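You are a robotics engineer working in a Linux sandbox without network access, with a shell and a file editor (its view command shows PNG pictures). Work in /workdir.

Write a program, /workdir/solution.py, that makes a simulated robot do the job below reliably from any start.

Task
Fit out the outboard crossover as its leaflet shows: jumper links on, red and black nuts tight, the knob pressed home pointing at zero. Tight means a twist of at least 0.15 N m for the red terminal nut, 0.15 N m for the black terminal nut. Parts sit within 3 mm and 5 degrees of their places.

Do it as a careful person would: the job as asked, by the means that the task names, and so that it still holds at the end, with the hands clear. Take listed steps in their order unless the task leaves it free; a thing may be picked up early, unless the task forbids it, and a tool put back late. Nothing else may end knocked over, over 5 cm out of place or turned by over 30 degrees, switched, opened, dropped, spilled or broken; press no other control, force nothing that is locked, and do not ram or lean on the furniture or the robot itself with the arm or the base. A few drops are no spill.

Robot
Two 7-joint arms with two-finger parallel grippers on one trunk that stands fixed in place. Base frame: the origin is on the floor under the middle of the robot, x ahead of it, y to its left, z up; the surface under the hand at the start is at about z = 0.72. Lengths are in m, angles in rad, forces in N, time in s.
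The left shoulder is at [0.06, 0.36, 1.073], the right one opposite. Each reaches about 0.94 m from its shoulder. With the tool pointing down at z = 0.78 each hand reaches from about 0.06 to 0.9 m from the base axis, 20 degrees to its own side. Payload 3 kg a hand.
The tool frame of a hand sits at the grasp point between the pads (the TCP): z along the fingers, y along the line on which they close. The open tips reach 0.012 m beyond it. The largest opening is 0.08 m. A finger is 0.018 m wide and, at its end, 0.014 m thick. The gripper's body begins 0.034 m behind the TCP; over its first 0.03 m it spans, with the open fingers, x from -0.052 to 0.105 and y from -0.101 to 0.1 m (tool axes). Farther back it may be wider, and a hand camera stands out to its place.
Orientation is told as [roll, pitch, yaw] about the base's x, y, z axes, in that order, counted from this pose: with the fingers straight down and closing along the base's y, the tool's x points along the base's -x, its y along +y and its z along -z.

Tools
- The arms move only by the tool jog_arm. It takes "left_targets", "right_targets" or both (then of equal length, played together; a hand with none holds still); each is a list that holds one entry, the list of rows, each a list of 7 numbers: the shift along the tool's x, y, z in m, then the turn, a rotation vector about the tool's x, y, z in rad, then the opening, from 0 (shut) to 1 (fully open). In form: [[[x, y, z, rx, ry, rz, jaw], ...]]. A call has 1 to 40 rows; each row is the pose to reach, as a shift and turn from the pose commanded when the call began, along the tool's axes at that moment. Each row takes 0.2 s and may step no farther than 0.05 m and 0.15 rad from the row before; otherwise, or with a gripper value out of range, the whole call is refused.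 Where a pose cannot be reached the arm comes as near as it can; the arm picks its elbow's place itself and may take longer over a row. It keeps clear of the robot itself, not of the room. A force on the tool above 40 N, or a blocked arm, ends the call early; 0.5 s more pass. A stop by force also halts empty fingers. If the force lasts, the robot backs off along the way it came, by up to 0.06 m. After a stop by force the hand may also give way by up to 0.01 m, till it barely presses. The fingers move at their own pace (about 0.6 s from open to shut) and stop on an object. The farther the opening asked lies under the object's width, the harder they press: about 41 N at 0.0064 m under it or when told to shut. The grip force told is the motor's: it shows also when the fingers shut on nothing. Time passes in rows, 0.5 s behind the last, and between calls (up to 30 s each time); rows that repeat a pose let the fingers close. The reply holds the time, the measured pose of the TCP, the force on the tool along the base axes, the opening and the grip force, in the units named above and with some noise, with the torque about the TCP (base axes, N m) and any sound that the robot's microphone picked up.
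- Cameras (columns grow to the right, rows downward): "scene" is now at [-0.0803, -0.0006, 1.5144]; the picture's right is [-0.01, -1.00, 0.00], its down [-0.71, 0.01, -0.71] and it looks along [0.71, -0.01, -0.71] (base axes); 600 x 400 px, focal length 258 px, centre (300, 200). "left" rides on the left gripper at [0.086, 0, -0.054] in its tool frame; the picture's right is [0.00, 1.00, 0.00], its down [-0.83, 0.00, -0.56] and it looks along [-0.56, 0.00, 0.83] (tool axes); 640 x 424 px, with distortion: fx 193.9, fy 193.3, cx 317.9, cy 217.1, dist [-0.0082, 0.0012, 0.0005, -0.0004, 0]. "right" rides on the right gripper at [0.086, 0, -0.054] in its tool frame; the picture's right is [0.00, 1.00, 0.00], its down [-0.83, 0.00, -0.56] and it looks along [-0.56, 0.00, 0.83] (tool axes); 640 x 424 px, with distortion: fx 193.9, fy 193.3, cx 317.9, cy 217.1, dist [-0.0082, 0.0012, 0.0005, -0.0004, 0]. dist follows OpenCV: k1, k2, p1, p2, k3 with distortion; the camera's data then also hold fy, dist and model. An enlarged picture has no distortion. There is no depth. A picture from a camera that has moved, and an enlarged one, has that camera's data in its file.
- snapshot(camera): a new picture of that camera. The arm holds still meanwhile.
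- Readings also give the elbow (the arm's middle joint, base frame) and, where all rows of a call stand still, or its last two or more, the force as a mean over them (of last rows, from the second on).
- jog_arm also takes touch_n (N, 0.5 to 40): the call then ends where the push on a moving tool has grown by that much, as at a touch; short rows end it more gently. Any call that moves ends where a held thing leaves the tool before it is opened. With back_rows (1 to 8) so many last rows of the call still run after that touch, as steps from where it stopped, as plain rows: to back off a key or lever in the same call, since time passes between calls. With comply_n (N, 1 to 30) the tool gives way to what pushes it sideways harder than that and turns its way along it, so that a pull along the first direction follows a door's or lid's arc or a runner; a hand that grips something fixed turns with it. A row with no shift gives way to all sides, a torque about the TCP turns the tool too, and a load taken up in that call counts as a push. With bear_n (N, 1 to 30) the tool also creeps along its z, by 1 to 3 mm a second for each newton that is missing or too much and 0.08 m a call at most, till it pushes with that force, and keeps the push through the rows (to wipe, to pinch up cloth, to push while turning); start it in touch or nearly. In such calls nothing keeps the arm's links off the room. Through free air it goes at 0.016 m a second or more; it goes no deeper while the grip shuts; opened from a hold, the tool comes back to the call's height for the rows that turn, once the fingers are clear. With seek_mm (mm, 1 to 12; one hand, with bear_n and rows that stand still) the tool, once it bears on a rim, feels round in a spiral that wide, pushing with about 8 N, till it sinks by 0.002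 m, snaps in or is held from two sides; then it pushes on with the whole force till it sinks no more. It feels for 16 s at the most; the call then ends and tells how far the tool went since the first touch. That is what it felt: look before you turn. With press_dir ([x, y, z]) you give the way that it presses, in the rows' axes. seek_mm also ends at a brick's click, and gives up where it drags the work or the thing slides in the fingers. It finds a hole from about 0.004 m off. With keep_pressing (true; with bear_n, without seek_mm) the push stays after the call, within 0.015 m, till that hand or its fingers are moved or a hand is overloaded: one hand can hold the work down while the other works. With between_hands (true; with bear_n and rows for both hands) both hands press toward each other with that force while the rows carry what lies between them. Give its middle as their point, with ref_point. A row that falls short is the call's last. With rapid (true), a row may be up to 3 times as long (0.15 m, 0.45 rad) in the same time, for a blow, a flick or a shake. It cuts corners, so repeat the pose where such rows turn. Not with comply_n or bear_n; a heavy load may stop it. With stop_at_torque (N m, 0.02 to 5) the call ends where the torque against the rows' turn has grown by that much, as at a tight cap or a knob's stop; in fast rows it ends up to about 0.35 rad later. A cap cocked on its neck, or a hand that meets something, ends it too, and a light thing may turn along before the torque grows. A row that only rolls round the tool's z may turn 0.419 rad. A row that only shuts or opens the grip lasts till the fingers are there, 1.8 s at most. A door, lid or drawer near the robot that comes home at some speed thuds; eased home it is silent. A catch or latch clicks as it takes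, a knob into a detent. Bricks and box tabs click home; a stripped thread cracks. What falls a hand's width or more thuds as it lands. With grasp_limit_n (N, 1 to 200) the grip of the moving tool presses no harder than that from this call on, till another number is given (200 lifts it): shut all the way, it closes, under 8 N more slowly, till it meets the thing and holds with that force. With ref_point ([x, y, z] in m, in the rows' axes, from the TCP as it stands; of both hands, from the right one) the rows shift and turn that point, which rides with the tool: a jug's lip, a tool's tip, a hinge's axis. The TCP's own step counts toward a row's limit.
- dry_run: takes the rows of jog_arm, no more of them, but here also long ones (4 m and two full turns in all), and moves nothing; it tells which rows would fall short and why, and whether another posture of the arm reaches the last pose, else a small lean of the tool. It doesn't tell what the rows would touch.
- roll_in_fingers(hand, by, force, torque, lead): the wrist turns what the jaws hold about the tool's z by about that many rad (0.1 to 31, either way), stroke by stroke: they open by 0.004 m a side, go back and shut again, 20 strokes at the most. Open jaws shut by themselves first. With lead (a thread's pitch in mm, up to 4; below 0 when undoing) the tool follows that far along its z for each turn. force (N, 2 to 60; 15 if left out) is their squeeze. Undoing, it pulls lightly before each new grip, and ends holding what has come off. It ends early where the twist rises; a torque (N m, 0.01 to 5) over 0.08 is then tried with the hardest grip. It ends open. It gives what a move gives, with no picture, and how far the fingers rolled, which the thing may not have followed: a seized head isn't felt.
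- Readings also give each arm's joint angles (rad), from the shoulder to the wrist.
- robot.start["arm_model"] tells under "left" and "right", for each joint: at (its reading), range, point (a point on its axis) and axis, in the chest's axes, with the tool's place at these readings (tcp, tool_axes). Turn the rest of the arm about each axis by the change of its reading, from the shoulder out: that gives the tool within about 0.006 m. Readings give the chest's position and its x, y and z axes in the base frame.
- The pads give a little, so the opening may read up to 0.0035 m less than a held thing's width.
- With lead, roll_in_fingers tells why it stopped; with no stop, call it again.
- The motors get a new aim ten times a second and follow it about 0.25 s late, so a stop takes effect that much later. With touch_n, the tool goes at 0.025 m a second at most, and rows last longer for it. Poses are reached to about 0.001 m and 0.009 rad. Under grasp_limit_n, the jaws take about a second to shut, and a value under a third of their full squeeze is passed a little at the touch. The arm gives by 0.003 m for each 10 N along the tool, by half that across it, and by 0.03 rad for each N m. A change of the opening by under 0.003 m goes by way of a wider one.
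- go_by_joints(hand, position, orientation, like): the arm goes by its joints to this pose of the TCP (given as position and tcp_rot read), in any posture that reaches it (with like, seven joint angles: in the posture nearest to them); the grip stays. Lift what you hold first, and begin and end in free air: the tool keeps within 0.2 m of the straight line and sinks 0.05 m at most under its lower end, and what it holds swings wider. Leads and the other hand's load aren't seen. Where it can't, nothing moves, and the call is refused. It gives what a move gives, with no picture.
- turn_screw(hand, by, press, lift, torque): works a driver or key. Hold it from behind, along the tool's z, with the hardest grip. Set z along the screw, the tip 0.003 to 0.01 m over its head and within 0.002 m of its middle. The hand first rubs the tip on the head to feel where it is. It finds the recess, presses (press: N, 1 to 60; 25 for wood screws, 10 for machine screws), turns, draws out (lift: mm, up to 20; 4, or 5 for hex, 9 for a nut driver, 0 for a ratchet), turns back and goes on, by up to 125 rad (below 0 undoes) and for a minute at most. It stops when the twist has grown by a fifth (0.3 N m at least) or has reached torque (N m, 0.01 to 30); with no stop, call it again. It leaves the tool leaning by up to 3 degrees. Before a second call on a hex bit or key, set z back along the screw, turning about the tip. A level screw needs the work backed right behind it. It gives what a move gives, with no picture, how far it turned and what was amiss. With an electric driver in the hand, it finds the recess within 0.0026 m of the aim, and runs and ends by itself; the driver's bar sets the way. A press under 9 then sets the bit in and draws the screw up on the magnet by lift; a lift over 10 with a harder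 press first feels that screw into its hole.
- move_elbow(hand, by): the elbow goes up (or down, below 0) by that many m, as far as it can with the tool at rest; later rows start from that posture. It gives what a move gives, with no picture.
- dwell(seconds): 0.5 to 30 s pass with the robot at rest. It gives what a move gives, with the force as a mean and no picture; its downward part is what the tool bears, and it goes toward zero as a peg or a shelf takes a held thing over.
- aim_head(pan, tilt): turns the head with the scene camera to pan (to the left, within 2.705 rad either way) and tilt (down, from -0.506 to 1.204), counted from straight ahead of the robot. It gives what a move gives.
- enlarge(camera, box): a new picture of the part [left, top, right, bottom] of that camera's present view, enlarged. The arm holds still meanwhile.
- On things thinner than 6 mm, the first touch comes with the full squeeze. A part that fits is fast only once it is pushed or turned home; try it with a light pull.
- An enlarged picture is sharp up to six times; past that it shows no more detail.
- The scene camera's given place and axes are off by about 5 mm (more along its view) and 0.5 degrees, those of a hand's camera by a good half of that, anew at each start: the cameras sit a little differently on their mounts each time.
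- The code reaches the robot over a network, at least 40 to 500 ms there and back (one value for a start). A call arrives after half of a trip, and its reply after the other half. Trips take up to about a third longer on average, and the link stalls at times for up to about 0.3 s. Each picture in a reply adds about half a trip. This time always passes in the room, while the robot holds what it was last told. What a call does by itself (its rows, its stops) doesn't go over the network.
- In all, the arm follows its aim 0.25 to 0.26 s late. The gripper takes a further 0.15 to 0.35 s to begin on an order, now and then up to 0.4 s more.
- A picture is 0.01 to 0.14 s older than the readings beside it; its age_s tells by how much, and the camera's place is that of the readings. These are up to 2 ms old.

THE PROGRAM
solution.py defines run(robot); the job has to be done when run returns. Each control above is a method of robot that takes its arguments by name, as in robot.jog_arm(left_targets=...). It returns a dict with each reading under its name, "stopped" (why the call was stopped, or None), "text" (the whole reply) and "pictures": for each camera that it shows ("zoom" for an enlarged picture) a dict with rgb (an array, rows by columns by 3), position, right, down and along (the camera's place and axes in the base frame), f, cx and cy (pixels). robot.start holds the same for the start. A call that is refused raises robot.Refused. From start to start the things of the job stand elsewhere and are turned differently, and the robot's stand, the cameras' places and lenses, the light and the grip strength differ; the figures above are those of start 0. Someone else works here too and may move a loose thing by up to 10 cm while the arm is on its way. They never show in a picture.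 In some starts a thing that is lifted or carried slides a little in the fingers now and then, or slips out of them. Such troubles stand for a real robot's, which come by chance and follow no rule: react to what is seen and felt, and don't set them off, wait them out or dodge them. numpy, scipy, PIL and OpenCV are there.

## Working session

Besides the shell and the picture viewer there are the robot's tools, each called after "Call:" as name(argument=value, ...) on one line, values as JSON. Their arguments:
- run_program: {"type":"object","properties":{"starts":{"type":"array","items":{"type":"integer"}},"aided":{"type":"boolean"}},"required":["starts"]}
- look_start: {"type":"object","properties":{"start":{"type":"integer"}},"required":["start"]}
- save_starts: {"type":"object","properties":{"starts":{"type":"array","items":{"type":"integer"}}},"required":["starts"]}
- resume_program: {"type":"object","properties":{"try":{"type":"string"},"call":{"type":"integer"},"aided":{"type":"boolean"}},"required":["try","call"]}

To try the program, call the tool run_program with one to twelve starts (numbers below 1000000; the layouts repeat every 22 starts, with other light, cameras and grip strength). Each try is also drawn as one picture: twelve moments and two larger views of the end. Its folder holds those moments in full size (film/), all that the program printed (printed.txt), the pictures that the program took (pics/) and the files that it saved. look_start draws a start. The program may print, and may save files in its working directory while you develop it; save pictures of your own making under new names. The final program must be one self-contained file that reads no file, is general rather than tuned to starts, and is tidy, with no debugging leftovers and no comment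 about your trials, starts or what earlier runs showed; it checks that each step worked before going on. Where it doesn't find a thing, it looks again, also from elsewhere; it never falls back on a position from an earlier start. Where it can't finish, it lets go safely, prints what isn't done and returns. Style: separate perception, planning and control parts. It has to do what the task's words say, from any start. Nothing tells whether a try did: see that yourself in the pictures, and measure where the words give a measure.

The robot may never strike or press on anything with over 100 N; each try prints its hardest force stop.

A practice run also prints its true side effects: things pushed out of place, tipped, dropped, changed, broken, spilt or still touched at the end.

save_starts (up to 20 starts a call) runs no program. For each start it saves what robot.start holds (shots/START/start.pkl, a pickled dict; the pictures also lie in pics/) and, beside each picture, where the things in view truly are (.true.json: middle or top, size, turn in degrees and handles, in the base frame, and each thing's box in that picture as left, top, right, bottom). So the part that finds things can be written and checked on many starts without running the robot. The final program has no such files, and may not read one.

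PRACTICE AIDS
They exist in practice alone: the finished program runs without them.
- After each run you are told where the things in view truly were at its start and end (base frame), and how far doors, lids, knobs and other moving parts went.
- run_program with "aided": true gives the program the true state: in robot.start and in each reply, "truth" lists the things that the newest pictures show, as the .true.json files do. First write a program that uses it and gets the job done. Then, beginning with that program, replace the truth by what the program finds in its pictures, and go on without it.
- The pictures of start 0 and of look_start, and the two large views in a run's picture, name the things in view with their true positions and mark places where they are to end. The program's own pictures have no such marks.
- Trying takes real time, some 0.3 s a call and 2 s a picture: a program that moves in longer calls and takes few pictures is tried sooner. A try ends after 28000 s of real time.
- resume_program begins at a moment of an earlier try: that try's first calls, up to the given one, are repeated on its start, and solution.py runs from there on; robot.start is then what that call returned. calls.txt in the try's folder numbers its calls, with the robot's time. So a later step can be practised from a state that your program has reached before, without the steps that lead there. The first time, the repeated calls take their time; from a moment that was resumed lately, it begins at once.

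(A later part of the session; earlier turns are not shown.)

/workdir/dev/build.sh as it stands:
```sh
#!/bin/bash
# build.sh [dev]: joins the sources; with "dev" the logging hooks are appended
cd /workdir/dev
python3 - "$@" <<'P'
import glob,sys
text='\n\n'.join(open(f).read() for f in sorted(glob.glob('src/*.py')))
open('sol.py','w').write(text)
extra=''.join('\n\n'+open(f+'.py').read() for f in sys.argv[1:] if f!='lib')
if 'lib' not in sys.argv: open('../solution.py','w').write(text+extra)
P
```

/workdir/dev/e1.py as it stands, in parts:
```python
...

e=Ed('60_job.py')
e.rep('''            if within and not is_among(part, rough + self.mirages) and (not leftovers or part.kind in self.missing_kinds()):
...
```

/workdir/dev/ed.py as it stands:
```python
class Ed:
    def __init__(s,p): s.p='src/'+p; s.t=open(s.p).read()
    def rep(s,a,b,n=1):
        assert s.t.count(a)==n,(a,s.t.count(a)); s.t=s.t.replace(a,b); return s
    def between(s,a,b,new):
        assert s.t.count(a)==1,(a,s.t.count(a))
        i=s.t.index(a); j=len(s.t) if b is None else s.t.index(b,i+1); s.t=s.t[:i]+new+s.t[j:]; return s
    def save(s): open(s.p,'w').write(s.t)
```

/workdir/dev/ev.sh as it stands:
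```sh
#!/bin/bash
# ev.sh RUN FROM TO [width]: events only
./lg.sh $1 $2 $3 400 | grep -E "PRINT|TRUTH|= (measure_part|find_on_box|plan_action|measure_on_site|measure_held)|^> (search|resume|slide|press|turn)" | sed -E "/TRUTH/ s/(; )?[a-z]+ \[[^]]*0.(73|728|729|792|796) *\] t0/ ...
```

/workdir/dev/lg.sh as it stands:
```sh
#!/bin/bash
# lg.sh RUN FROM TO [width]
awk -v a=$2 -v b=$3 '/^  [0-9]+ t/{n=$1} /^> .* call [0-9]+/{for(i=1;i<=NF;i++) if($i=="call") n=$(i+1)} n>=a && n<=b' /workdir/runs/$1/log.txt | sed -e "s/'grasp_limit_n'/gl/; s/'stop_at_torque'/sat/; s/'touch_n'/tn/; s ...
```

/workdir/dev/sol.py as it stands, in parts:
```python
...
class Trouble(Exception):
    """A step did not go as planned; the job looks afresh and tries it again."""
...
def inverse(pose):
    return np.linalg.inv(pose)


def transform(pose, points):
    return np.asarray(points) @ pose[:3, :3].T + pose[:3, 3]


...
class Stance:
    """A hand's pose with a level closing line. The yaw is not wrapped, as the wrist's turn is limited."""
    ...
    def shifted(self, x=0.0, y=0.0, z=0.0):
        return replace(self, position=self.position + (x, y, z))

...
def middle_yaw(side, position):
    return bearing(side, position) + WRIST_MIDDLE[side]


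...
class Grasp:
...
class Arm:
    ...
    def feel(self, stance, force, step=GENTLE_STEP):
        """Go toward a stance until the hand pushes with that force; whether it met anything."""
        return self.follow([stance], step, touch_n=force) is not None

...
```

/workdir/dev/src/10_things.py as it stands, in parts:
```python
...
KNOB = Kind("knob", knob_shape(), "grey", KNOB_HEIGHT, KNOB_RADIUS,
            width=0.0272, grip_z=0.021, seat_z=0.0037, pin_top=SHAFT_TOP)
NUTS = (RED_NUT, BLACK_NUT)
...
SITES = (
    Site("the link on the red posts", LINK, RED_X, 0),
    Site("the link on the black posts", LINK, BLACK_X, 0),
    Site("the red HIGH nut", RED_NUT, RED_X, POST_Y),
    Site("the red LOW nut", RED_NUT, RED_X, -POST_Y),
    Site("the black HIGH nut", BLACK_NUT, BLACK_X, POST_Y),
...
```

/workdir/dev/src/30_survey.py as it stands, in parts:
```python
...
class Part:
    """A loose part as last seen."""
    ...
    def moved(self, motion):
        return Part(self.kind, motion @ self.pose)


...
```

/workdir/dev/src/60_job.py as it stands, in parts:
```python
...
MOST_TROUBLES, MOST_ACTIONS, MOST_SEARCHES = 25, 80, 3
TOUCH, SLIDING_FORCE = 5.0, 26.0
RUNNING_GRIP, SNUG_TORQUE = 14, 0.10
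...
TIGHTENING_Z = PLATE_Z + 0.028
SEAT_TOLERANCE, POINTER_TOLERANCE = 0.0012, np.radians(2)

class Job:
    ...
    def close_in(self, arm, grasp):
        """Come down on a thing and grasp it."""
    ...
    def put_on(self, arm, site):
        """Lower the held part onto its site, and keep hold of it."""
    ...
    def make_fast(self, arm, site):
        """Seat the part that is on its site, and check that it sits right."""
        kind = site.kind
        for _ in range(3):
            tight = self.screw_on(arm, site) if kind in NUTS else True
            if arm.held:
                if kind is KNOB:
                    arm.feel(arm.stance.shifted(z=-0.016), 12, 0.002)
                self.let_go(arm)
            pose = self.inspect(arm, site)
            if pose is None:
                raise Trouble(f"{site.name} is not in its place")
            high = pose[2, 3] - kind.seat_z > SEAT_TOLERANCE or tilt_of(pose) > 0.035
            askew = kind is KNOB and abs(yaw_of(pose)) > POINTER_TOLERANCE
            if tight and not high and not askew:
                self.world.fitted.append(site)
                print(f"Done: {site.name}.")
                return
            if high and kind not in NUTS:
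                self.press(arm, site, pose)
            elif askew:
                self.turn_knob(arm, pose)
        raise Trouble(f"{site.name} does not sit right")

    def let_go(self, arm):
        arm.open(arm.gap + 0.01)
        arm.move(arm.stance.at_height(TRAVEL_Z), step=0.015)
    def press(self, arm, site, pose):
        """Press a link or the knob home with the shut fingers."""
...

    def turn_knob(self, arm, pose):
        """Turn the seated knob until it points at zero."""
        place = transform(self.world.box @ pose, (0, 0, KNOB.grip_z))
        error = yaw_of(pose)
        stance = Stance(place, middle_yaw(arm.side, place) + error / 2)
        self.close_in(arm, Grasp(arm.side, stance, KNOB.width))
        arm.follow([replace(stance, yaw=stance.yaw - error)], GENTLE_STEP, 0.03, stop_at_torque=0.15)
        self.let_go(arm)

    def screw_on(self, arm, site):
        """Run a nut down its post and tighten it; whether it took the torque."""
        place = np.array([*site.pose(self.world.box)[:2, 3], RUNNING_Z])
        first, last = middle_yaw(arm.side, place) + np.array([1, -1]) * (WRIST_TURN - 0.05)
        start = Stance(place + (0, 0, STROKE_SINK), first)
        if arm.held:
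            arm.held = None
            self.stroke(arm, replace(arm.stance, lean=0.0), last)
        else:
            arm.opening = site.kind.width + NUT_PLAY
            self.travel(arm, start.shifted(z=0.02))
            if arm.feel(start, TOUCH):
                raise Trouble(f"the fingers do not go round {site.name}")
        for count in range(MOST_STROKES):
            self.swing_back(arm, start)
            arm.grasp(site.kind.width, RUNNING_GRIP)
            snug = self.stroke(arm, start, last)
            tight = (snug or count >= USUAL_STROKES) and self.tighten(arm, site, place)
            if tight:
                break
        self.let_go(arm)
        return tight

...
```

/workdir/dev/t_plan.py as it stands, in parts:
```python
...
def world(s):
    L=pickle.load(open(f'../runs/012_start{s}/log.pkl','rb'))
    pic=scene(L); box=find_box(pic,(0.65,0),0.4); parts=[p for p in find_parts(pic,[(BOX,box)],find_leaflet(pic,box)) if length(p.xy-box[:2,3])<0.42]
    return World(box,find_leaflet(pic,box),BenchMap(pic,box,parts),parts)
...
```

```bash
cd /workdir/dev; ./ev.sh 024_start0 0 1500 170 | head -130
```

```text
PRINT DEV scene box withheld
> search_box [] call 9 real 5
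 = plan_action left jumper link the link on the red posts goal None at [0.6201 0.1673 0.7365] y-0.57 l0 w0.016 play0.016
 = plan_action left jumper link the link on the red posts goal None at [0.6188 0.1649 0.7365] y-0.57 l0 w0.016 play0.016
 = part 1 views jumper link s0.97 mid [620.5 168.3 727.8] yaw -125 tilt 0
 = plan_action left jumper link the link on the red posts goal None at [0.6205 0.1683 0.7365] y-0.61 l0 w0.016 play0.016
PRINT the jumper link slipped out of the fingers.
> search_parts [] call 48 real 42
 = find_on_box jumper link None
> resume ['the link on the red posts'] call 61 real 59
 = on_site None
 = plan_action left jumper link the link on the red posts goal None at [0.6376 0.1679 0.7365] y-0.42 l0 w0.016 play0.016
 = part 1 views jumper link s0.88 mid [640.6 171.6 727.8] yaw -117 tilt 0
 = plan_action left jumper link the link on the red posts goal None at [0.6406 0.1716 0.7365] y-0.46 l0 w0.016 play0.016
 = held [-0.6 0. 19.4] yaw 90.1 tilt 0.2 from [-0. 0. 16.5] yaw 90.0 tilt 0.0
PRINT DEV offset
 = held [-0.6 0. 19.4] yaw 90.2 tilt 0.2 from [-0.6 0. 19.4] yaw 90.1 tilt 0.2
PRINT DEV offset
 = on_site [-68.4 0.2 6.3] yaw -0.1 tilt 0.9
PRINT Done: the link on the red posts.
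 = plan_action left None None goal (([0.7178, 0.1901, 0.801 ]), 0.34, 0) at [0.7878 0.1901 0.801 ] y0.34 l0 w0.016 play0.016
> slide_box ['left', ''] call 100 real 109
 = plan_action left jumper link None goal (([0.8365, 0.2983, 0.7376]), (-1.37), -0.3) at [0.7915 0.2833 0.7376] y-1.37 l-0.3 w0.02 play0.016
 = part 1 views jumper link s0.94 mid [799.2 290.1 727.8] yaw -80 tilt 0
 = plan_action left jumper link None goal (([0.8441, 0.306 , 0.7367]), (-1.4), -0.15) at [0.7991 0.291 0.7367] y-1.40 l-0.15 w0.02 play0.016
 = plan_action left jumper link the link on the black posts goal None at [0.8442 0.3051 0.7365] y0.18 l0 w0.016 play0.016
 = part 1 views jumper link s0.96 mid [843.9 304.9 727.8] yaw -80 tilt 0
 = plan_action left jumper link the link on the black posts goal None at [0.8439 0.3049 0.7365] y0.18 l0 w0.016 play0.016
 = held [-0.8 0.1 17.2] yaw 90.0 tilt 0.1 from [ 0. 0. 16.5] yaw 90.0 tilt 0.0
 = on_site [-5.9 0.1 6.3] yaw -0.0 tilt 0.8
PRINT Done: the link on the black posts.
 = plan_action right red nut None goal (([ 0.7194, -0.0342, 0.743 ]), (0.76), 0.0) at [ 0.7494 -0.0342 0.743 ] y0.76 l0 w0.0233 play0.016
 = plan_action right red nut None goal (([ 0.7194, -0.0342, 0.743 ]), (0.76), 0.0) at [ 0.7494 -0.0342 0.743 ] y0.76 l0 w0.0233 play0.016
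 = part 1 views red nut s0.95 mid [752.8 -28.5 730. ] yaw -0 tilt 0
 = plan_action right red nut None goal (([ 0.6531, -0.1439, 0.743 ]), (0.34), 0.0) at [ 0.6831 -0.1589 0.743 ] y0.34 l0 w0.0233 play0.016
 = part 1 views red nut s0.96 mid [ 685.5 -154.6 730. ] yaw -0 tilt 0
 = plan_action right red nut None goal (([ 0.7378, -0.0285, 0.743 ]), (0.52), 0.0) at [ 0.7528 -0.0285 0.743 ] y0.52 l0 w0.0233 play0.016
PRINT the fingers stopped at 0 mm instead of 23 mm.
> search_parts [] call 184 real 196
 = find_on_box red nut None
 = plan_action left red nut the red HIGH nut goal None at [ 0.7045 -0.0058 0.743 ] y0.56 l0 w0.0233 play0.016
 = part 1 views red nut s0.96 mid [706.3 -0.5 730. ] yaw -0 tilt 0
 = plan_action left red nut the red HIGH nut goal None at [ 0.7063 -0.0005 0.743 ] y-1.83 l0 w0.0233 play0.016
 = held [ 1. 0.1 23.4] yaw -105.0 tilt 0.2 from [ 0. 0. 23.] yaw -105.0 tilt 0.0
PRINT DEV offset
 = held [ 1. 0.1 23.4] yaw -105.0 tilt 0.1 from [ 1. 0.1 23.4] yaw -105.0 tilt 0.2
PRINT DEV offset
 = on_site [-68.1 29. 7.6] yaw -0.0 tilt 0.1
PRINT Done: the red HIGH nut.
 = plan_action left None None goal (([0.7008, 0.1223, 0.801 ]), 0.55, 0) at [0.7608 0.1423 0.801 ] y0.55 l0 w0.016 play0.016
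> slide_box ['left', ''] call 273 real 310
 = plan_action right red nut the red LOW nut goal None at [ 0.6832 -0.1589 0.743 ] y0.34 l0 w0.0233 play0.016
 = part 1 views red nut s0.93 mid [ 685.5 -154.7 730. ] yaw -0 tilt 0
 = plan_action right red nut the red LOW nut goal None at [ 0.6855 -0.1547 0.743 ] y0.26 l0 w0.0233 play0.016
 = held [ 0.8 -0.1 23.5] yaw 15.0 tilt 0.1 from [ 0. 0. 23.] yaw 15.0 tilt 0.0
 = on_site [-68.1 -29. 7.8] yaw -0.0 tilt 0.2
PRINT Done: the red LOW nut.
 = plan_action right black nut the black LOW nut goal None at [ 0.6517 -0.0808 0.743 ] y0.43 l0 w0.0233 play0.016
 = part 1 views black nut s0.97 mid [651.4 -75.8 730. ] yaw -0 tilt 0
 = plan_action right black nut the black LOW nut goal None at [ 0.6514 -0.0758 0.743 ] y0.52 l0 w0.0233 play0.016
 = held [ 0.7 -0.1 23.3] yaw 30.0 tilt 0.2 from [ 0. 0. 23.] yaw 30.0 tilt 0.0
 = on_site [ -6.1 -28.9 8. ] yaw 0.0 tilt 0.1
PRINT Done: the black LOW nut.
 = plan_action right black nut None goal (([ 0.7027, -0.0624, 0.7429]), (0.56), -0.15) at [ 0.8077 -0.0624 0.7429] y0.56 l-0.15 w0.0233 play0.016
 = part 1 views black nut s0.95 mid [809.2 -56.1 730. ] yaw -0 tilt 0
 = plan_action right black nut None goal (([ 0.7183, -0.0576, 0.7427]), (1.05), -0.3) at [ 0.8083 -0.0576 0.7427] y1.05 l-0.3 w0.0233 play0.016
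 = plan_action left black nut the black HIGH nut goal None at [ 0.7192 -0.0561 0.743 ] y1.05 l0 w0.0233 play0.016
 = part 1 views black nut s0.82 mid [721. -55.4 730. ] yaw -0 tilt 0
 = plan_action left black nut the black HIGH nut goal None at [ 0.721 -0.0554 0.743 ] y1.05 l0 w0.0233 play0.016
PRINT the black nut slipped out of the fingers.
> search_parts [] call 448 real 586
 = find_on_box black nut None
> resume ['the black HIGH nut'] call 461 real 603
 = on_site None
 = plan_action right black nut None goal (([ 0.7232, -0.0357, 0.7429]), (-1.19), 0.15) at [ 0.7232 -0.0207 0.7429] y-1.19 l0.15 w0.0233 play0.016
 = part 1 views black nut s0.97 mid [722.3 -14.6 730. ] yaw -0 tilt 0
 = plan_action right black nut None goal (([ 0.7378, -0.0304, 0.7429]), (-1.05), 0.15) at [ 0.7228 -0.0154 0.7429] y-1.05 l0.15 w0.0233 play0.016
 = plan_action left black nut the black HIGH nut goal None at [ 0.7373 -0.0296 0.743 ] y-1.05 l0 w0.0233 play0.016
 = part 1 views black nut s0.93 mid [737.8 -29.5 730. ] yaw -0 tilt 0
 = plan_action left black nut the black HIGH nut goal None at [ 0.7378 -0.0295 0.743 ] y-1.05 l0 w0.0233 play0.016
 = held [-0.2 0. 22.8] yaw -60.0 tilt 0.2 from [ 0. 0. 23.] yaw -60.0 tilt 0.0
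 = on_site [-6.1 29. 8. ] yaw -0.0 tilt 0.2
PRINT Done: the black HIGH nut.
 = plan_action left knob the knob goal None at [0.5931 0.2416 0.741 ] y-1.10 l0 w0.0272 play0.016
 = part 1 views knob s0.84 mid [592. 248.5 729.6] yaw 66 tilt 0
 = plan_action left knob the knob goal None at [0.592 0.2485 0.741 ] y-0.43 l0 w0.0272 play0.016
 = held [-0.3 0.1 22. ] yaw -90.3 tilt 0.1 from [-0. 0. 21.] yaw -90.0 tilt 0.0
 = on_site [60. -4.1 2.6] yaw -5.3 tilt 0.1
> turn_knob ['left', ''] call 566 real 776
 = on_site [60.3 -4. 3. ] yaw -5.2 tilt 0.2
> turn_knob ['left', ''] call 581 real 790
 = on_site [60.2 -4. 2.9] yaw -5.2 tilt 0.1
> turn_knob ['left', ''] call 593 real 802
PRINT the knob does not sit right.
> search_parts [] call 607 real 818
 = find_on_box knob None
> resume ['the knob'] call 650 real 924
 = on_site [60. -3.8 2.8] yaw -5.4 tilt 0.1
 = on_site [60. -3.8 2.8] yaw -5.3 tilt 0.0
> turn_knob ['left', ''] call 662 real 934
 = on_site [60.2 -4. 3.2] yaw -4.5 tilt 0.0
> turn_knob ['left', ''] call 674 real 945
 = on_site [60.2 -4. 3. ] yaw -4.9 tilt 0.1
> turn_knob ['left', ''] call 686 real 955
PRINT the knob does not sit right.
> search_parts [] call 701 real 968
 = find_on_box knob None
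> resume ['the knob'] call 744 real 1065
 = on_site [60. -3.8 2.8] yaw -5.3 tilt 0.1
 = on_site [60. -3.8 2.8] yaw -5.3 tilt 0.1
> turn_knob ['left', ''] call 755 real 1076
 = on_site [60.3 -4. 3.1] yaw -4.7 tilt 0.1
> turn_knob ['left', ''] call 767 real 1089
 = on_site [60.3 -4.1 3.1] yaw -4.8 tilt 0.1
> turn_knob ['left', ''] call 781 real 1106
PRINT the knob does not sit right.
> search_parts [] call 797 real 1125
 = find_on_box knob None
> resume ['the knob'] call 840 real 1223
 = on_site [60. -3.8 2.7] yaw -5.3 tilt 0.1
 = on_site [60. -3.7 2.8] yaw -5.3 tilt 0.1
> turn_knob ['left', ''] call 851 real 1232
 = on_site [60.3 -4. 3. ] yaw -4.7 tilt 0.1
> turn_knob ['left', ''] call 863 real 1243
 = on_site [60.3 -4. 3. ] yaw -4.7 tilt 0.1
> turn_knob ['left', ''] call 875 real 1252
PRINT the knob does not sit right.
> search_parts [] call 889 real 1265
 = find_on_box knob None
> resume ['the knob'] call 940 real 1378
```

```bash
cd /workdir/dev; ./ev.sh 024_start7 0 1500 170 | grep -v "= held" | head -70
```

```text
PRINT DEV scene box withheld
> search_box [] call 9 real 5
 = plan_action right jumper link the link on the red posts goal None at [ 0.3736 -0.0617 0.7365] y1.73 l0 w0.016 play0.016
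 = plan_action right jumper link the link on the red posts goal None at [ 0.3725 -0.0651 0.7365] y1.73 l0 w0.016 play0.016
 = part 1 views jumper link s0.98 mid [370.4 -49.6 727.8] yaw -172 tilt 0
 = plan_action right jumper link the link on the red posts goal None at [ 0.3704 -0.0496 0.7365] y1.72 l0 w0.016 play0.016
PRINT DEV offset
PRINT DEV offset
 = on_site [-67.8 -0. 5.8] yaw -0.1 tilt 0.5
PRINT Done: the link on the red posts.
 = plan_action left None None goal (([0.5441, 0.0299, 0.801 ]), -0.34, 0) at [0.5341 0.0299 0.801 ] y-0.34 l0 w0.016 play0.016
 = plan_action left None None goal (([0.5442, 0.0299, 0.801 ]), -0.34, 0) at [0.5342 0.0299 0.801 ] y-0.34 l0 w0.016 play0.016
> slide_box ['left', ''] call 77 real 77
 = plan_action left None None goal (([0.5459, 0.0171, 0.801 ]), -0.28, 0) at [0.5459 0.0271 0.801 ] y-0.28 l0 w0.016 play0.016
> slide_box ['left', ''] call 96 real 96
 = plan_action left jumper link None goal (([0.3879, 0.1521, 0.7382]), (-1.39), 0.45) at [0.4029 0.1971 0.7382] y-1.39 l0.45 w0.02 play0.016
 = part 1 views jumper link s0.88 mid [401.8 215. 727.8] yaw -79 tilt 0
 = plan_action left jumper link None goal (([0.3873, 0.1525, 0.7382]), (-1.38), 0.45) at [0.4023 0.2125 0.7382] y-1.38 l0.45 w0.02 play0.016
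 = plan_action left jumper link the link on the black posts goal None at [0.3868 0.155 0.7365] y0.19 l0 w0.016 play0.016
 = part 1 views jumper link s0.94 mid [386.7 155.2 727.8] yaw -79 tilt 0
 = plan_action left jumper link the link on the black posts goal None at [0.3867 0.1552 0.7365] y0.19 l0 w0.016 play0.016
 = on_site [-6.1 -0.1 6.3] yaw 0.4 tilt 0.8
PRINT Done: the link on the black posts.
 = plan_action right red nut the red HIGH nut goal None at [ 0.6945 -0.0715 0.743 ] y0.46 l0 w0.0233 play0.016
 = part 1 views red nut s0.93 mid [689.1 -49.6 730. ] yaw -0 tilt 0
 = plan_action right red nut the red HIGH nut goal None at [ 0.6891 -0.0496 0.743 ] y0.26 l0 w0.0233 play0.016
PRINT DEV offset
PRINT DEV offset
 = on_site [-68.1 29. 7.9] yaw -0.0 tilt 0.3
PRINT Done: the red HIGH nut.
 = plan_action left red nut None goal (([0.818 , 0.1813, 0.7424]), (-0.32), -0.45) at [0.878 0.1663 0.7424] y-0.32 l-0.45 w0.0233 play0.016
 = part 1 views red nut s0.94 mid [872.4 186.9 730. ] yaw -0 tilt 0
 = plan_action left red nut None goal (([0.8107, 0.1874, 0.7427]), (-0.26), -0.3) at [0.8707 0.1874 0.7427] y-0.26 l-0.3 w0.0233 play0.016
 = plan_action left red nut the red LOW nut goal None at [0.8124 0.1869 0.743 ] y-0.52 l0 w0.0233 play0.016
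 = part 1 views red nut s0.94 mid [813.1 186.7 730. ] yaw -0 tilt 0
 = plan_action left red nut the red LOW nut goal None at [0.8131 0.1867 0.743 ] y-0.52 l0 w0.0233 play0.016
PRINT the red nut slipped out of the fingers.
> search_parts [] call 281 real 288
 = find_on_box red nut None
> resume ['the red LOW nut'] call 303 real 311
 = on_site None
 = plan_action left red nut the red LOW nut goal None at [0.8144 0.1615 0.743 ] y-0.31 l0 w0.0233 play0.016
 = part 1 views red nut s0.88 mid [806.3 181.6 730. ] yaw -0 tilt 0
 = plan_action left red nut the red LOW nut goal None at [0.8063 0.1816 0.743 ] y-0.52 l0 w0.0233 play0.016
PRINT the fingers stopped at 0 mm instead of 23 mm.
> search_parts [] call 333 real 336
 = find_on_box red nut None
 = plan_action left red nut the red LOW nut goal None at [0.8054 0.1146 0.743 ] y-1.06 l0 w0.0233 play0.016
 = part 1 views red nut s0.87 mid [803.2 113.4 730. ] yaw -0 tilt 0
 = plan_action left red nut the red LOW nut goal None at [0.8032 0.1134 0.743 ] y-1.05 l0 w0.0233 play0.016
 = part 1 views red nut s0.12 mid [811.1 94.4 731.6] yaw 118 tilt 91
 = part 2 views red nut s0.12 mid [799. 92.4 731. ] yaw 79 tilt 91
PRINT the red nut is not where it was seen.
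> search_parts [] call 369 real 380
 = find_on_box red nut None
 = plan_action left red nut the red LOW nut goal None at [0.8054 0.1136 0.743 ] y-0.54 l0 w0.0233 play0.016
 = part 1 views red nut s0.96 mid [803.5 113.4 730. ] yaw -0 tilt 0
 = plan_action left red nut the red LOW nut goal None at [0.8035 0.1134 0.743 ] y-0.52 l0 w0.0233 play0.016
 = on_site [-68.1 -28.9 8. ] yaw 0.0 tilt 0.1
PRINT Done: the red LOW nut.
 = plan_action right black nut the black HIGH nut goal None at [ 0.7823 -0.0684 0.743 ] y0.48 l0 w0.0233 play0.016
 = part 1 views black nut s0.93 mid [769.9 -45. 730. ] yaw -0 tilt 0
 = plan_action right black nut the black HIGH nut goal None at [ 0.7699 -0.045 0.743 ] y0.52 l0 w0.0233 play0.016
 = on_site [-6. 29. 8.3] yaw -0.0 tilt 0.3
PRINT Done: the black HIGH nut.
 = plan_action left black nut the black LOW nut goal None at [0.7599 0.1447 0.743 ] y-1.17 l0 w0.0233 play0.016
 = part 1 views black nut s0.93 mid [747.6 163.4 730. ] yaw -0 tilt 0
 = plan_action left black nut the black LOW nut goal None at [0.7476 0.1634 0.743 ] y-0.52 l0 w0.0233 play0.016
 = on_site [ -6.1 -29.1 7.7] yaw 0.0 tilt 0.1
PRINT Done: the black LOW nut.
```

```bash
cd /workdir/dev; ./lg.sh 024_start0 555 596 200; ./ev.sh 024_start0 940 1500 170 | tail -32; ./ev.sh 024_start7 600 1500 170 | tail -22; grep -i -E "knob|shaft|treble" ../runs/024_start0/printed.txt | head; ls ../runs/024_start0
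```

```text
 556 t1214 l n5 {tn: 5.0} p[735. 67.9 819.8] y-2.67 l-0.00 q0.1 gap27.0 g41 F[0.1, 0.3, -0.9] T-0.01 
 557 t1216 l n2 {tn: 5.0} p[735. 67.9 819.6] y-2.67 l-0.00 q0.1 gap27.0 g41 F[0.0, 0.0, -1.5] T0.0 
 558 t1219 l n11 {tn: 5.0} p[734.5 67.4 802.6] y-2.67 l-0.00 q0.1 gap27.0 g41 F[0.2, 0.1, 1.8] T-0.01 snap
> make_fast ['left', 'the knob'] call 558 real 767
 559 t1221 l n10 {tn: 12} p[734.5 67.4 802.5] y-2.67 l-0.00 q0.1 gap27.0 g41 F[0.2, -0.6, 0.8] T-0.03 STOP 5 the force on the tool changed by as much as was asked; the commanded pose now lies on the r
 560 t1222 l n1 p[734.5 67.4 802.5] y-2.67 l-0.00 q0.1 gap37.2 g0 F[0.1, 0.2, 0.1] T0.0 
 561 t1224 l n4 p[734.4 67.8 836.7] y-2.67 l-0.00 q0.1 gap37.2 g0 F[-0.1, 0.5, -0.3] T0.0 
> inspect ['left', 'the knob'] call 561 real 772
 562 t1226 l n3 p[734.3 68.1 846.1] y-2.67 l-0.00 q0.1 gap37.2 g0 F[0.2, 0.2, -1.1] T-0.01 
 fit box pic564 s0.93 n158 [706. 120.3 778. ] yaw -57.8 tilt 0.0
 fit knob pic566 s0.80 n144 [734.5 67.3 780.6] yaw -57.8 tilt 0.1
 = measure_on_site [60. -4.1 2.6] yaw -5.3 tilt 0.1
> turn_knob ['left', ''] call 566 real 776
 567 t1234 l n14 p[734.5 67.3 830.5] y-1.24 l0.00 q-0.1 gap43.1 g0 F[-0.3, 0.5, 0.0] T0.02 
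 568 t1237 l n9 {tn: 5.0} p[734.5 67.6 800.5] y-1.24 l0.00 q-0.1 gap43.1 g0 F[0.5, -0.2, 0.0] T-0.01 
 569 t1238 l n2 p[734.6 67.6 800.6] y-1.24 l0.00 q-0.1 gap43.1 g0 F[0.3, -1.0, 0.5] T0.01 
 570 t1240 l n2 p[734.5 67.6 800.6] y-1.24 l0.00 q-0.1 gap43.1 g0 F[-0.1, -0.1, -0.2] T-0.05 
 571 t1241 l n2 p[734.6 67.6 800.6] y-1.24 l0.00 q-0.1 gap43.1 g0 F[0.4, 0.5, 0.7] T0.01 
 572 t1242 l n2 p[734.5 66.6 802.1] y-1.24 l0.00 q-0.1 gap43.1 g0 F[-0.1, 0.2, 0.0] T-0.02 
 573 t1244 l n1 {gl: 200} p[734.6 66.7 802.2] y-1.24 l0.00 q-0.1 gap26.9 g41 F[0.4, -0.3, 0.2] T-0.02 
 574 t1246 l n5 {sat: 0.15} p[734.6 66.7 802.2] y-1.23 l0.00 q-0.1 gap26.9 g41 F[0.1, -1.1, -0.1] T0.01 STOP 2 the torque grew by the amount asked 
 575 t1248 l n1 p[734.6 66.8 802.2] y-1.23 l0.00 q-0.1 gap36.8 g0 F[-0.3, 0.2, -1.3] T0.0 
 576 t1250 l n4 p[734.7 66.3 837.6] y-1.23 l0.00 q-0.1 gap36.8 g0 F[-0.6, -0.3, 0.1] T-0.01 
> inspect ['left', 'the knob'] call 576 real 787
 577 t1251 l n3 p[734.3 66.4 847.1] y-1.23 l0.00 q-0.1 gap36.8 g0 F[0.2, -0.9, 0.8] T-0.01 
 fit box pic579 s0.95 n148 [705.4 120.8 778. ] yaw -57.8 tilt 0.0
 fit knob pic581 s0.85 n154 [734.2 67.7 781. ] yaw -57.8 tilt 0.2
 = measure_on_site [60.3 -4. 3. ] yaw -5.2 tilt 0.2
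> turn_knob ['left', ''] call 581 real 790
 582 t1258 l n4 p[733.7 67.3 831.4] y-1.24 l0.00 q-0.1 gap42.6 g0 F[-0.4, -0.3, 0.2] T0.0 
 583 t1260 l n9 {tn: 5.0} p[734.4 67.7 801.6] y-1.24 l0.00 q-0.1 gap42.6 g0 F[0.1, -0.6, -0.5] T-0.01 
 584 t1262 l n2 p[734.4 67.7 801.7] y-1.24 l0.00 q-0.1 gap42.6 g0 F[-0.4, 0.0, -0.7] T-0.01 
 585 t1263 l n1 {gl: 200} p[734.3 67.6 801.6] y-1.24 l0.00 q-0.1 gap26.9 g41 F[-1.3, -0.4, 0.5] T-0.04 
 586 t1265 l n5 {sat: 0.15} p[734.3 67.6 801.5] y-1.23 l0.00 q-0.1 gap26.9 g41 F[-0.7, -0.3, -0.4] T0.06 STOP 2 the torque grew by the amount asked 
 587 t1267 l n1 p[734.3 67.6 801.5] y-1.23 l0.00 q-0.1 gap36.8 g0 F[0.5, 0.0, -0.2] T-0.01 
 588 t1268 l n4 p[734.1 67.6 839.2] y-1.23 l0.00 q-0.1 gap36.8 g0 F[0.8, 0.3, -0.5] T0.0 
> inspect ['left', 'the knob'] call 588 real 798
 589 t1270 l n3 p[734. 67.8 848.9] y-1.23 l0.00 q-0.1 gap36.8 g0 F[-0.8, -0.5, -0.1] T0.02 
 fit box pic591 s0.96 n156 [705.7 120.6 778. ] yaw -57.7 tilt 0.0
 fit knob pic593 s0.84 n154 [734.4 67.5 780.9] yaw -57.7 tilt 0.1
 = measure_on_site [60.2 -4. 2.9] yaw -5.2 tilt 0.1
> turn_knob ['left', ''] call 593 real 802
 594 t1276 l n4 p[733.5 67.6 833.1] y-1.24 l0.00 q-0.1 gap43.7 g0 F[-0.7, -0.7, -0.2] T0.01 
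 595 t1279 l n9 {tn: 5.0} p[734.2 67.3 802.3] y-1.24 l0.00 q-0.1 gap43.7 g0 F[0.2, 0.4, -0.7] T-0.02 
 596 t1280 l n2 p[734.2 67.2 802.3] y-1.24 l0.00 q-0.1 gap43.7 g0 F[0.0, -0.3, 0.5] T0.0 
 = find_on_box knob None
> resume ['the knob'] call 1226 real 1920
 = on_site [60. -3.8 2.8] yaw -2.8 tilt 0.1
 = on_site [59.9 -3.8 2.8] yaw -2.8 tilt 0.1
> turn_knob ['left', ''] call 1238 real 1931
 = on_site [60.3 -4. 3. ] yaw -2.2 tilt 0.1
> turn_knob ['left', ''] call 1250 real 1946
 = on_site [60.2 -4. 3. ] yaw -2.4 tilt 0.1
> turn_knob ['left', ''] call 1262 real 1960
PRINT the knob does not sit right.
> search_parts [] call 1276 real 1978
 = find_on_box knob None
> resume ['the knob'] call 1327 real 2088
 = on_site [59.9 -3.8 2.8] yaw -2.9 tilt 0.1
 = on_site [59.9 -3.8 2.7] yaw -2.8 tilt 0.1
> turn_knob ['left', ''] call 1339 real 2100
 = on_site [60.3 -4. 3.2] yaw -2.1 tilt 0.1
> turn_knob ['left', ''] call 1351 real 2113
 = on_site [60.3 -4. 3.3] yaw -2.2 tilt 0.1
> turn_knob ['left', ''] call 1363 real 2126
PRINT the knob does not sit right.
> search_parts [] call 1377 real 2140
 = find_on_box knob None
> resume ['the knob'] call 1428 real 2237
 = on_site [60. -3.8 2.6] yaw -2.8 tilt 0.0
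 = on_site [60. -3.8 2.7] yaw -2.8 tilt 0.1
> turn_knob ['left', ''] call 1440 real 2250
 = on_site [60.2 -4. 3.1] yaw -2.6 tilt 0.1
> turn_knob ['left', ''] call 1452 real 2262
 = on_site [60.3 -4.1 3. ] yaw -2.0 tilt 0.1
PRINT Done: the knob.
PRINT All parts are fitted.
> search_parts [] call 683 real 834
 = find_on_box knob None
> resume ['the knob'] call 737 real 943
 = on_site [60. -4.1 2.8] yaw -4.4 tilt 0.1
 = on_site [59.9 -4.2 2.9] yaw -4.4 tilt 0.0
> turn_knob ['left', ''] call 749 real 952
 = on_site [59.8 -4. 2.9] yaw -4.3 tilt 0.1
> turn_knob ['left', ''] call 763 real 963
 = on_site [59.8 -4. 3. ] yaw -4.3 tilt 0.1
> turn_knob ['left', ''] call 775 real 973
PRINT the knob does not sit right.
> search_parts [] call 791 real 987
 = find_on_box knob None
> resume ['the knob'] call 852 real 1104
 = on_site [60. -4.1 2.8] yaw -4.5 tilt 0.1
 = on_site [60. -4.1 2.9] yaw -4.5 tilt 0.1
> turn_knob ['left', ''] call 864 real 1116
 = on_site [59.9 -4. 2.9] yaw -4.3 tilt 0.1
> turn_knob ['left', ''] call 878 real 1130
 = on_site [59.7 -3.9 2.7] yaw -0.4 tilt 0.1
PRINT Done: the knob.
PRINT All parts are fitted.
calls.txt
film
film.png
log.txt
meta.pkl
pics
printed.txt
solution.py
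```

```bash
cd /workdir/dev; echo "knob yaw on site in earlier runs:"; for r in ../runs/02[0-3]_*; do grep -B1 "= measure_on_site \[\(59\|60\)" $r/log.txt | grep on_site | sed 's/.*\] yaw //' | awk '{printf "%s ", $1}'; done; echo
cat > e2.py <<'P'
from ed import Ed
e=Ed('60_job.py')
e.rep('''            if high and kind not in NUTS:
                self.press(arm, site, pose)
            elif askew:
                self.turn_knob(arm, pose)
''','''            if askew:
                self.pull_off(arm, site, pose)
                self.put_on(arm, site)
            elif high and kind not in NUTS:
                self.press(arm, site, pose)
''')
e.between('    def turn_knob(self','    def screw_on(self','''    def pull_off(self, arm, site, pose):
        """Draw the knob off its shaft, on which it does not turn."""
        knob = Part(site.kind, self.world.box @ pose)
        place = transform(knob.pose, (0, 0, KNOB.grip_z))
        stance = Stance(place, middle_yaw(arm.side, place))
        self.close_in(arm, Grasp(arm.side, stance, KNOB.width))
        if arm.feel(stance.shifted(z=KNOB.pin_top), PULLING_FORCE, 0.002) or arm.gap < KNOB.width / 2:
            raise Trouble("the knob does not come off")
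        arm.held = knob.moved(inverse(stance.pose))

''')
e.rep("TOUCH, SLIDING_FORCE = 5.0, 26.0","TOUCH, PULLING_FORCE, SLIDING_FORCE = 5.0, 20.0, 26.0")
e.rep("np.radians(2)","np.radians(3.5)")
e.save()
P
python3 e2.py
cat > atknob.py <<'P'
# ---- development hook: resume with all but the knob fitted
_init = Job.__init__
def _init2(self, robot):
    _init(self, robot); self.world.fitted = list(SITES[:6]); self.begun = SITES[6]; self.troubles = MOST_TROUBLES - 1
Job.__init__ = _init2
Job.search_parts = lambda self: None
P
./build.sh dev atknob; sed -n 560,570p ../runs/024_start0/calls.txt | cut -c1-120
```

```text
knob yaw on site in earlier runs:
0.1 -0.4 -0.3 -0.7 1.3 -0.8 0.4 -0.3 -0.2 -0.2 -0.3 -0.4 1.2 -0.1 0.5 -0.1 0.2 -0.3 0.1 0.8 0.9 
560 1222.5 s jog_arm
561 1224.2 s jog_arm
562 1225.8 s jog_arm
563 1227.2 s dwell
564 1227.7 s enlarge
565 1229.4 s dwell
566 1229.9 s enlarge
567 1234.1 s jog_arm
568 1236.8 s jog_arm
569 1238.1 s jog_arm
570 1239.5 s jog_arm
```

Call:
resume_program(try="024_start0", call=566, aided=true)

```text
start 0: the program ran to its end; ended at 1325 s after 50 calls; force stops 0; side effects: none; picture: runs/025_start0/film.png
truly, at the start (base frame, m): outboard crossover middle [0.811, 0.126, 0.759], turned -70.0 degrees; jumper link middle [0.621, 0.168, 0.728], turned -125.0 degrees; jumper link middle [0.799, 0.29, 0.728], turned 100.0 degrees; red terminal nut middle [0.686, -0.155, 0.73], turned 112.0 degrees; red terminal nut middle [0.753, -0.029, 0.73], turned 115.0 degrees; black terminal nut middle [0.809, -0.056, 0.73], turned -109.0 degrees; black terminal nut middle [0.652, -0.076, 0.73], turned 40.0 degrees; treble knob middle [0.592, 0.248, 0.729], turned 66.0 degrees; grille peg middle [0.63, -0.407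, 0.755], turned -90.0 degrees; grille peg middle [0.63, -0.449, 0.755], turned -90.0 degrees; grille peg middle [0.63, -0.491, 0.755], turned -90.0 degrees; peg block middle [0.63, -0.47, 0.73], turned -90.0 degrees; slatted grille middle [0.8, -0.435, 0.725], turned -90.0 degrees; grille peg middle [0.63, -0.533, 0.755], turned -90.0 degrees
truly, at the end (base frame, m): outboard crossover middle [0.705, 0.12, 0.759], turned -57.0 degrees; jumper link middle [0.669, 0.177, 0.792], turned -58.0 degrees; jumper link middle [0.702, 0.125, 0.792], turned 122.0 degrees; red terminal nut middle [0.644, 0.162, 0.796], turned -158.0 degrees; red terminal nut middle [0.693, 0.193, 0.796], turned -170.0 degrees; black terminal nut middle [0.727, 0.141, 0.796], turned -89.0 degrees; black terminal nut middle [0.678, 0.11, 0.796], turned 101.0 degrees; treble knob middle [0.734, 0.067, 0.791], turned -57.0 degrees
[50] 0 retries; All parts are fitted.
```

```bash
cd /workdir/dev; ./lg.sh 025_start0 24 60 190
```

```text
> pull_off ['left', 'the knob'] call 27 real 762
 28 t1285 l n21 p[734.1 67. 830.9] y-1.20 l0.00 q0.4 gap43.0 g0 F[0.5, 0.0, -1.3] T-0.01 
 29 t1288 l n9 {tn: 5.0} p[734.2 67. 801.4] y-1.20 l0.00 q0.4 gap43.0 g0 F[-1.0, 0.2, -0.6] T-0.01 
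 30 t1289 l n2 p[734.3 67. 801.6] y-1.20 l0.00 q0.4 gap43.0 g0 F[-0.3, -0.2, 0.0] T-0.02 
 31 t1291 l n1 {gl: 200} p[734.5 67.1 801.6] y-1.20 l0.00 q0.4 gap26.6 g41 F[0.0, -0.4, 0.2] T-0.01 
 32 t1294 l n10 {tn: 20.0} p[734.3 67.7 817.4] y-1.20 l0.00 q0.4 gap26.6 g41 F[-0.3, 0.4, -1.1] T0.0 pop
> put_on ['left', 'the knob'] call 32 real 772
> line_up ['left', 'the knob'] call 32 real 772
 33 t1296 l n4 p[734.4 66.8 826.5] y-1.11 l0.00 q0.4 gap26.6 g41 F[0.2, -0.8, -0.3] T-0.01 
 fit box pic35 s0.92 n145 [705.2 120.2 778. ] yaw -57.5 tilt 0.0
 fit knob pic37 s0.90 n102 [734.4 66.2 805.4] yaw -57.6 tilt 0.3
 = measure_held [-0.5 -0.3 21.2] yaw -5.0 tilt 0.3 from [ 0. -0. 21.] yaw -6.0 tilt 0.1
 38 t1302 l n5 {tn: 5.0} p[734.2 67.6 818.3] y-1.09 l-0.00 q0.4 gap26.6 g41 F[0.0, 0.1, -0.7] T-0.01 
 39 t1306 l n11 {tn: 5.0} p[734.3 67.2 801.5] y-1.09 l0.00 q0.3 gap26.6 g41 F[1.6, -0.7, -1.9] T-0.04 STOP 11 the force on the tool changed by as much as was asked; the commanded pose now li
 40 t1308 l n10 {tn: 12} p[734.3 67.2 801.5] y-1.09 l-0.00 q0.3 gap26.6 g41 F[-0.5, 0.8, 0.2] T-0.06 STOP 6 the force on the tool changed by as much as was asked; the commanded pose now lies
 41 t1309 l n1 p[734.3 67.2 801.6] y-1.09 l-0.00 q0.3 gap36.7 g0 F[-0.2, 0.6, 0.5] T-0.01 
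 42 t1311 l n4 p[734.4 67.4 837.7] y-1.09 l-0.00 q0.4 gap36.7 g0 F[0.1, -0.3, 0.2] T-0.01 
> inspect ['left', 'the knob'] call 42 real 784
 43 t1313 l n0 GO p[734.5 67. 838.1] y-1.09 l-0.00 q0.0 gap36.7 g0 F[-0.3, -0.1, 0.6] T0.02 
 44 t1314 l n3 p[734.2 66.9 847.9] y-1.09 l-0.00 q0.0 gap36.7 g0 F[-1.0, -0.4, -0.5] T0.0 
 fit box pic46 s0.91 n151 [704.7 120.1 778. ] yaw -57.4 tilt 0.0
 fit knob pic48 s0.88 n161 [733.8 67.2 780.9] yaw -57.4 tilt 0.2
 = measure_on_site [60.3 -4. 2.9] yaw 0.8 tilt 0.2
PRINT Done: the knob.
> finish [] call 48 real 788
> recover [] call 48 real 788
 49 t1321 l n8 p[ 735.4 66.5 1064.8] y-1.09 l-0.00 q0.0 gap36.7 g0 F[-0.8, -0.7, -0.1] T-0.01 
 50 t1324 l n0 GO p[ 379.8 330.3 1129.7] y0.00 l-0.00 q0.0 gap36.7 g0 F[0.1, -0.9, 0.5] T-0.01 
PRINT All parts are fitted.
real 790 {'pics': 15, 'calls': 50, 'time': 0, 'troubles': 0}
```

```bash
cd /workdir/dev; grep -E "^  (39|40) t" ../runs/025_start0/log.txt | rev | cut -c1-90 | rev; for r in 024_start0 024_start7; do grep -B3 -A2 "seek_mm" ../runs/$r/log.txt | grep -E "^  [0-9]+ t" | sed -e 's/  */ /g' | cut -c1-230; done; echo snaps; for r in ../runs/02[0-2]_*; do echo -n "$(grep -c snap $r/log.txt) "; done
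```

```text
 91 t168 l n2 p[788.6 191.1 821.2] y0.35 l0.00 q-0.1 gap15.5 g41 F[0.2, 1.0, 0.2] T0.03 
 92 t170 l n12 {'touch_n': 5.0} p[788.8 190.7 817.1] y0.34 l0.00 q-0.1 gap15.5 g41 F[-1.0, -0.3, 0.1] T0.0 stopped in row 5 (left hand): the force on the tool changed by as much as was asked; the commanded pose now lies on the row
 93 t173 l n2 {'bear_n': 6, 'seek_mm': 3} p[788.1 190.8 802.8] y0.34 l-0.00 q-0.1 gap15.5 g41 F[0.1, -0.3, 0.6] T-0.02 stopped in row 2 (left hand): it sank and bears again, or is held from two sides; the commanded pose is now the
 94 t175 l n1 p[788.1 190.8 802.8] y0.34 l0.00 q-0.1 gap25.2 g0 F[0.1, -0.3, -0.2] T-0.02 
 229 t435 l n2 p[754.9 211.6 825.6] y-0.49 l0.00 q0.1 gap23.0 g41 F[0.2, 0.4, -0.5] T0.02 
 230 t436 l n2 p[755.9 210.5 825.3] y-0.49 l0.00 q0.1 gap23.0 g41 F[-0.5, -0.7, -0.8] T-0.01 
 231 t438 l n11 {'touch_n': 5.0} p[756.6 210.4 822.3] y-0.49 l0.00 q0.1 gap23.0 g41 F[0.3, -0.6, 0.7] T0.01 stopped in row 4 (left hand): the force on the tool changed by as much as was asked; the commanded pose now lies on the ro
 232 t442 l n2 {'bear_n': 6, 'seek_mm': 3} p[754. 210. 816.5] y-0.50 l-0.00 q0.1 gap22.9 g41 F[0.2, -0.6, 0.3] T-0.04 stopped in row 2 (left hand): it sank and bears again, or is held from two sides; the commanded pose is now the 
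 55 t85 r n2 p[535.8 30.6 817.7] y2.81 l0.00 q0.2 gap15.6 g39 F[-0.1, 0.4, -0.3] T0.01 
 56 t86 r n2 p[535.9 30.6 817.8] y2.81 l0.00 q0.2 gap15.6 g39 F[-0.1, -0.6, -0.3] T0.01 
 57 t88 r n12 {'touch_n': 5.0} p[535.6 30.7 815.4] y2.81 l-0.00 q0.2 gap15.6 g39 F[0.1, -0.5, 0.3] T-0.01 stopped in row 4 (right hand): the force on the tool changed by as much as was asked; the commanded pose now lies on the row
 58 t92 r n2 {'bear_n': 6, 'seek_mm': 3} p[534.4 30.5 800.6] y2.80 l0.00 q0.2 gap15.6 g39 F[0.4, 0.0, 1.3] T0.0 stopped in row 2 (right hand): it sank and bears again, or is held from two sides; the commanded pose is now the measu
 59 t94 r n1 p[534.4 30.5 800.6] y2.80 l0.00 q0.2 gap25.4 g0 F[-0.5, -0.5, 0.0] T-0.01 
 194 t314 r n2 p[521.5 26.9 823.5] y2.09 l0.01 q0.4 gap22.8 g39 F[0.2, 0.1, 0.6] T0.01 
 195 t316 r n11 {'touch_n': 5.0} p[521.5 26.3 821. ] y2.09 l0.01 q0.4 gap22.8 g39 F[-0.5, -1.0, 0.0] T-0.04 stopped in row 5 (right hand): the force on the tool changed by as much as was asked; the commanded pose now lies on the r
 196 t323 r n2 {'bear_n': 6, 'seek_mm': 3} p[519.8 25.7 815.9] y2.09 l0.00 q0.4 gap22.8 g39 F[0.4, -0.6, 1.0] T-0.01 stopped in row 2 (right hand): it sank and bears again, or is held from two sides; the commanded pose is now the 
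snaps
0 1 1 1 1 1 0 1 0 1 0 0 1 1 1 1 1 1 bash: rev: command not found
bash: rev: command not found
```

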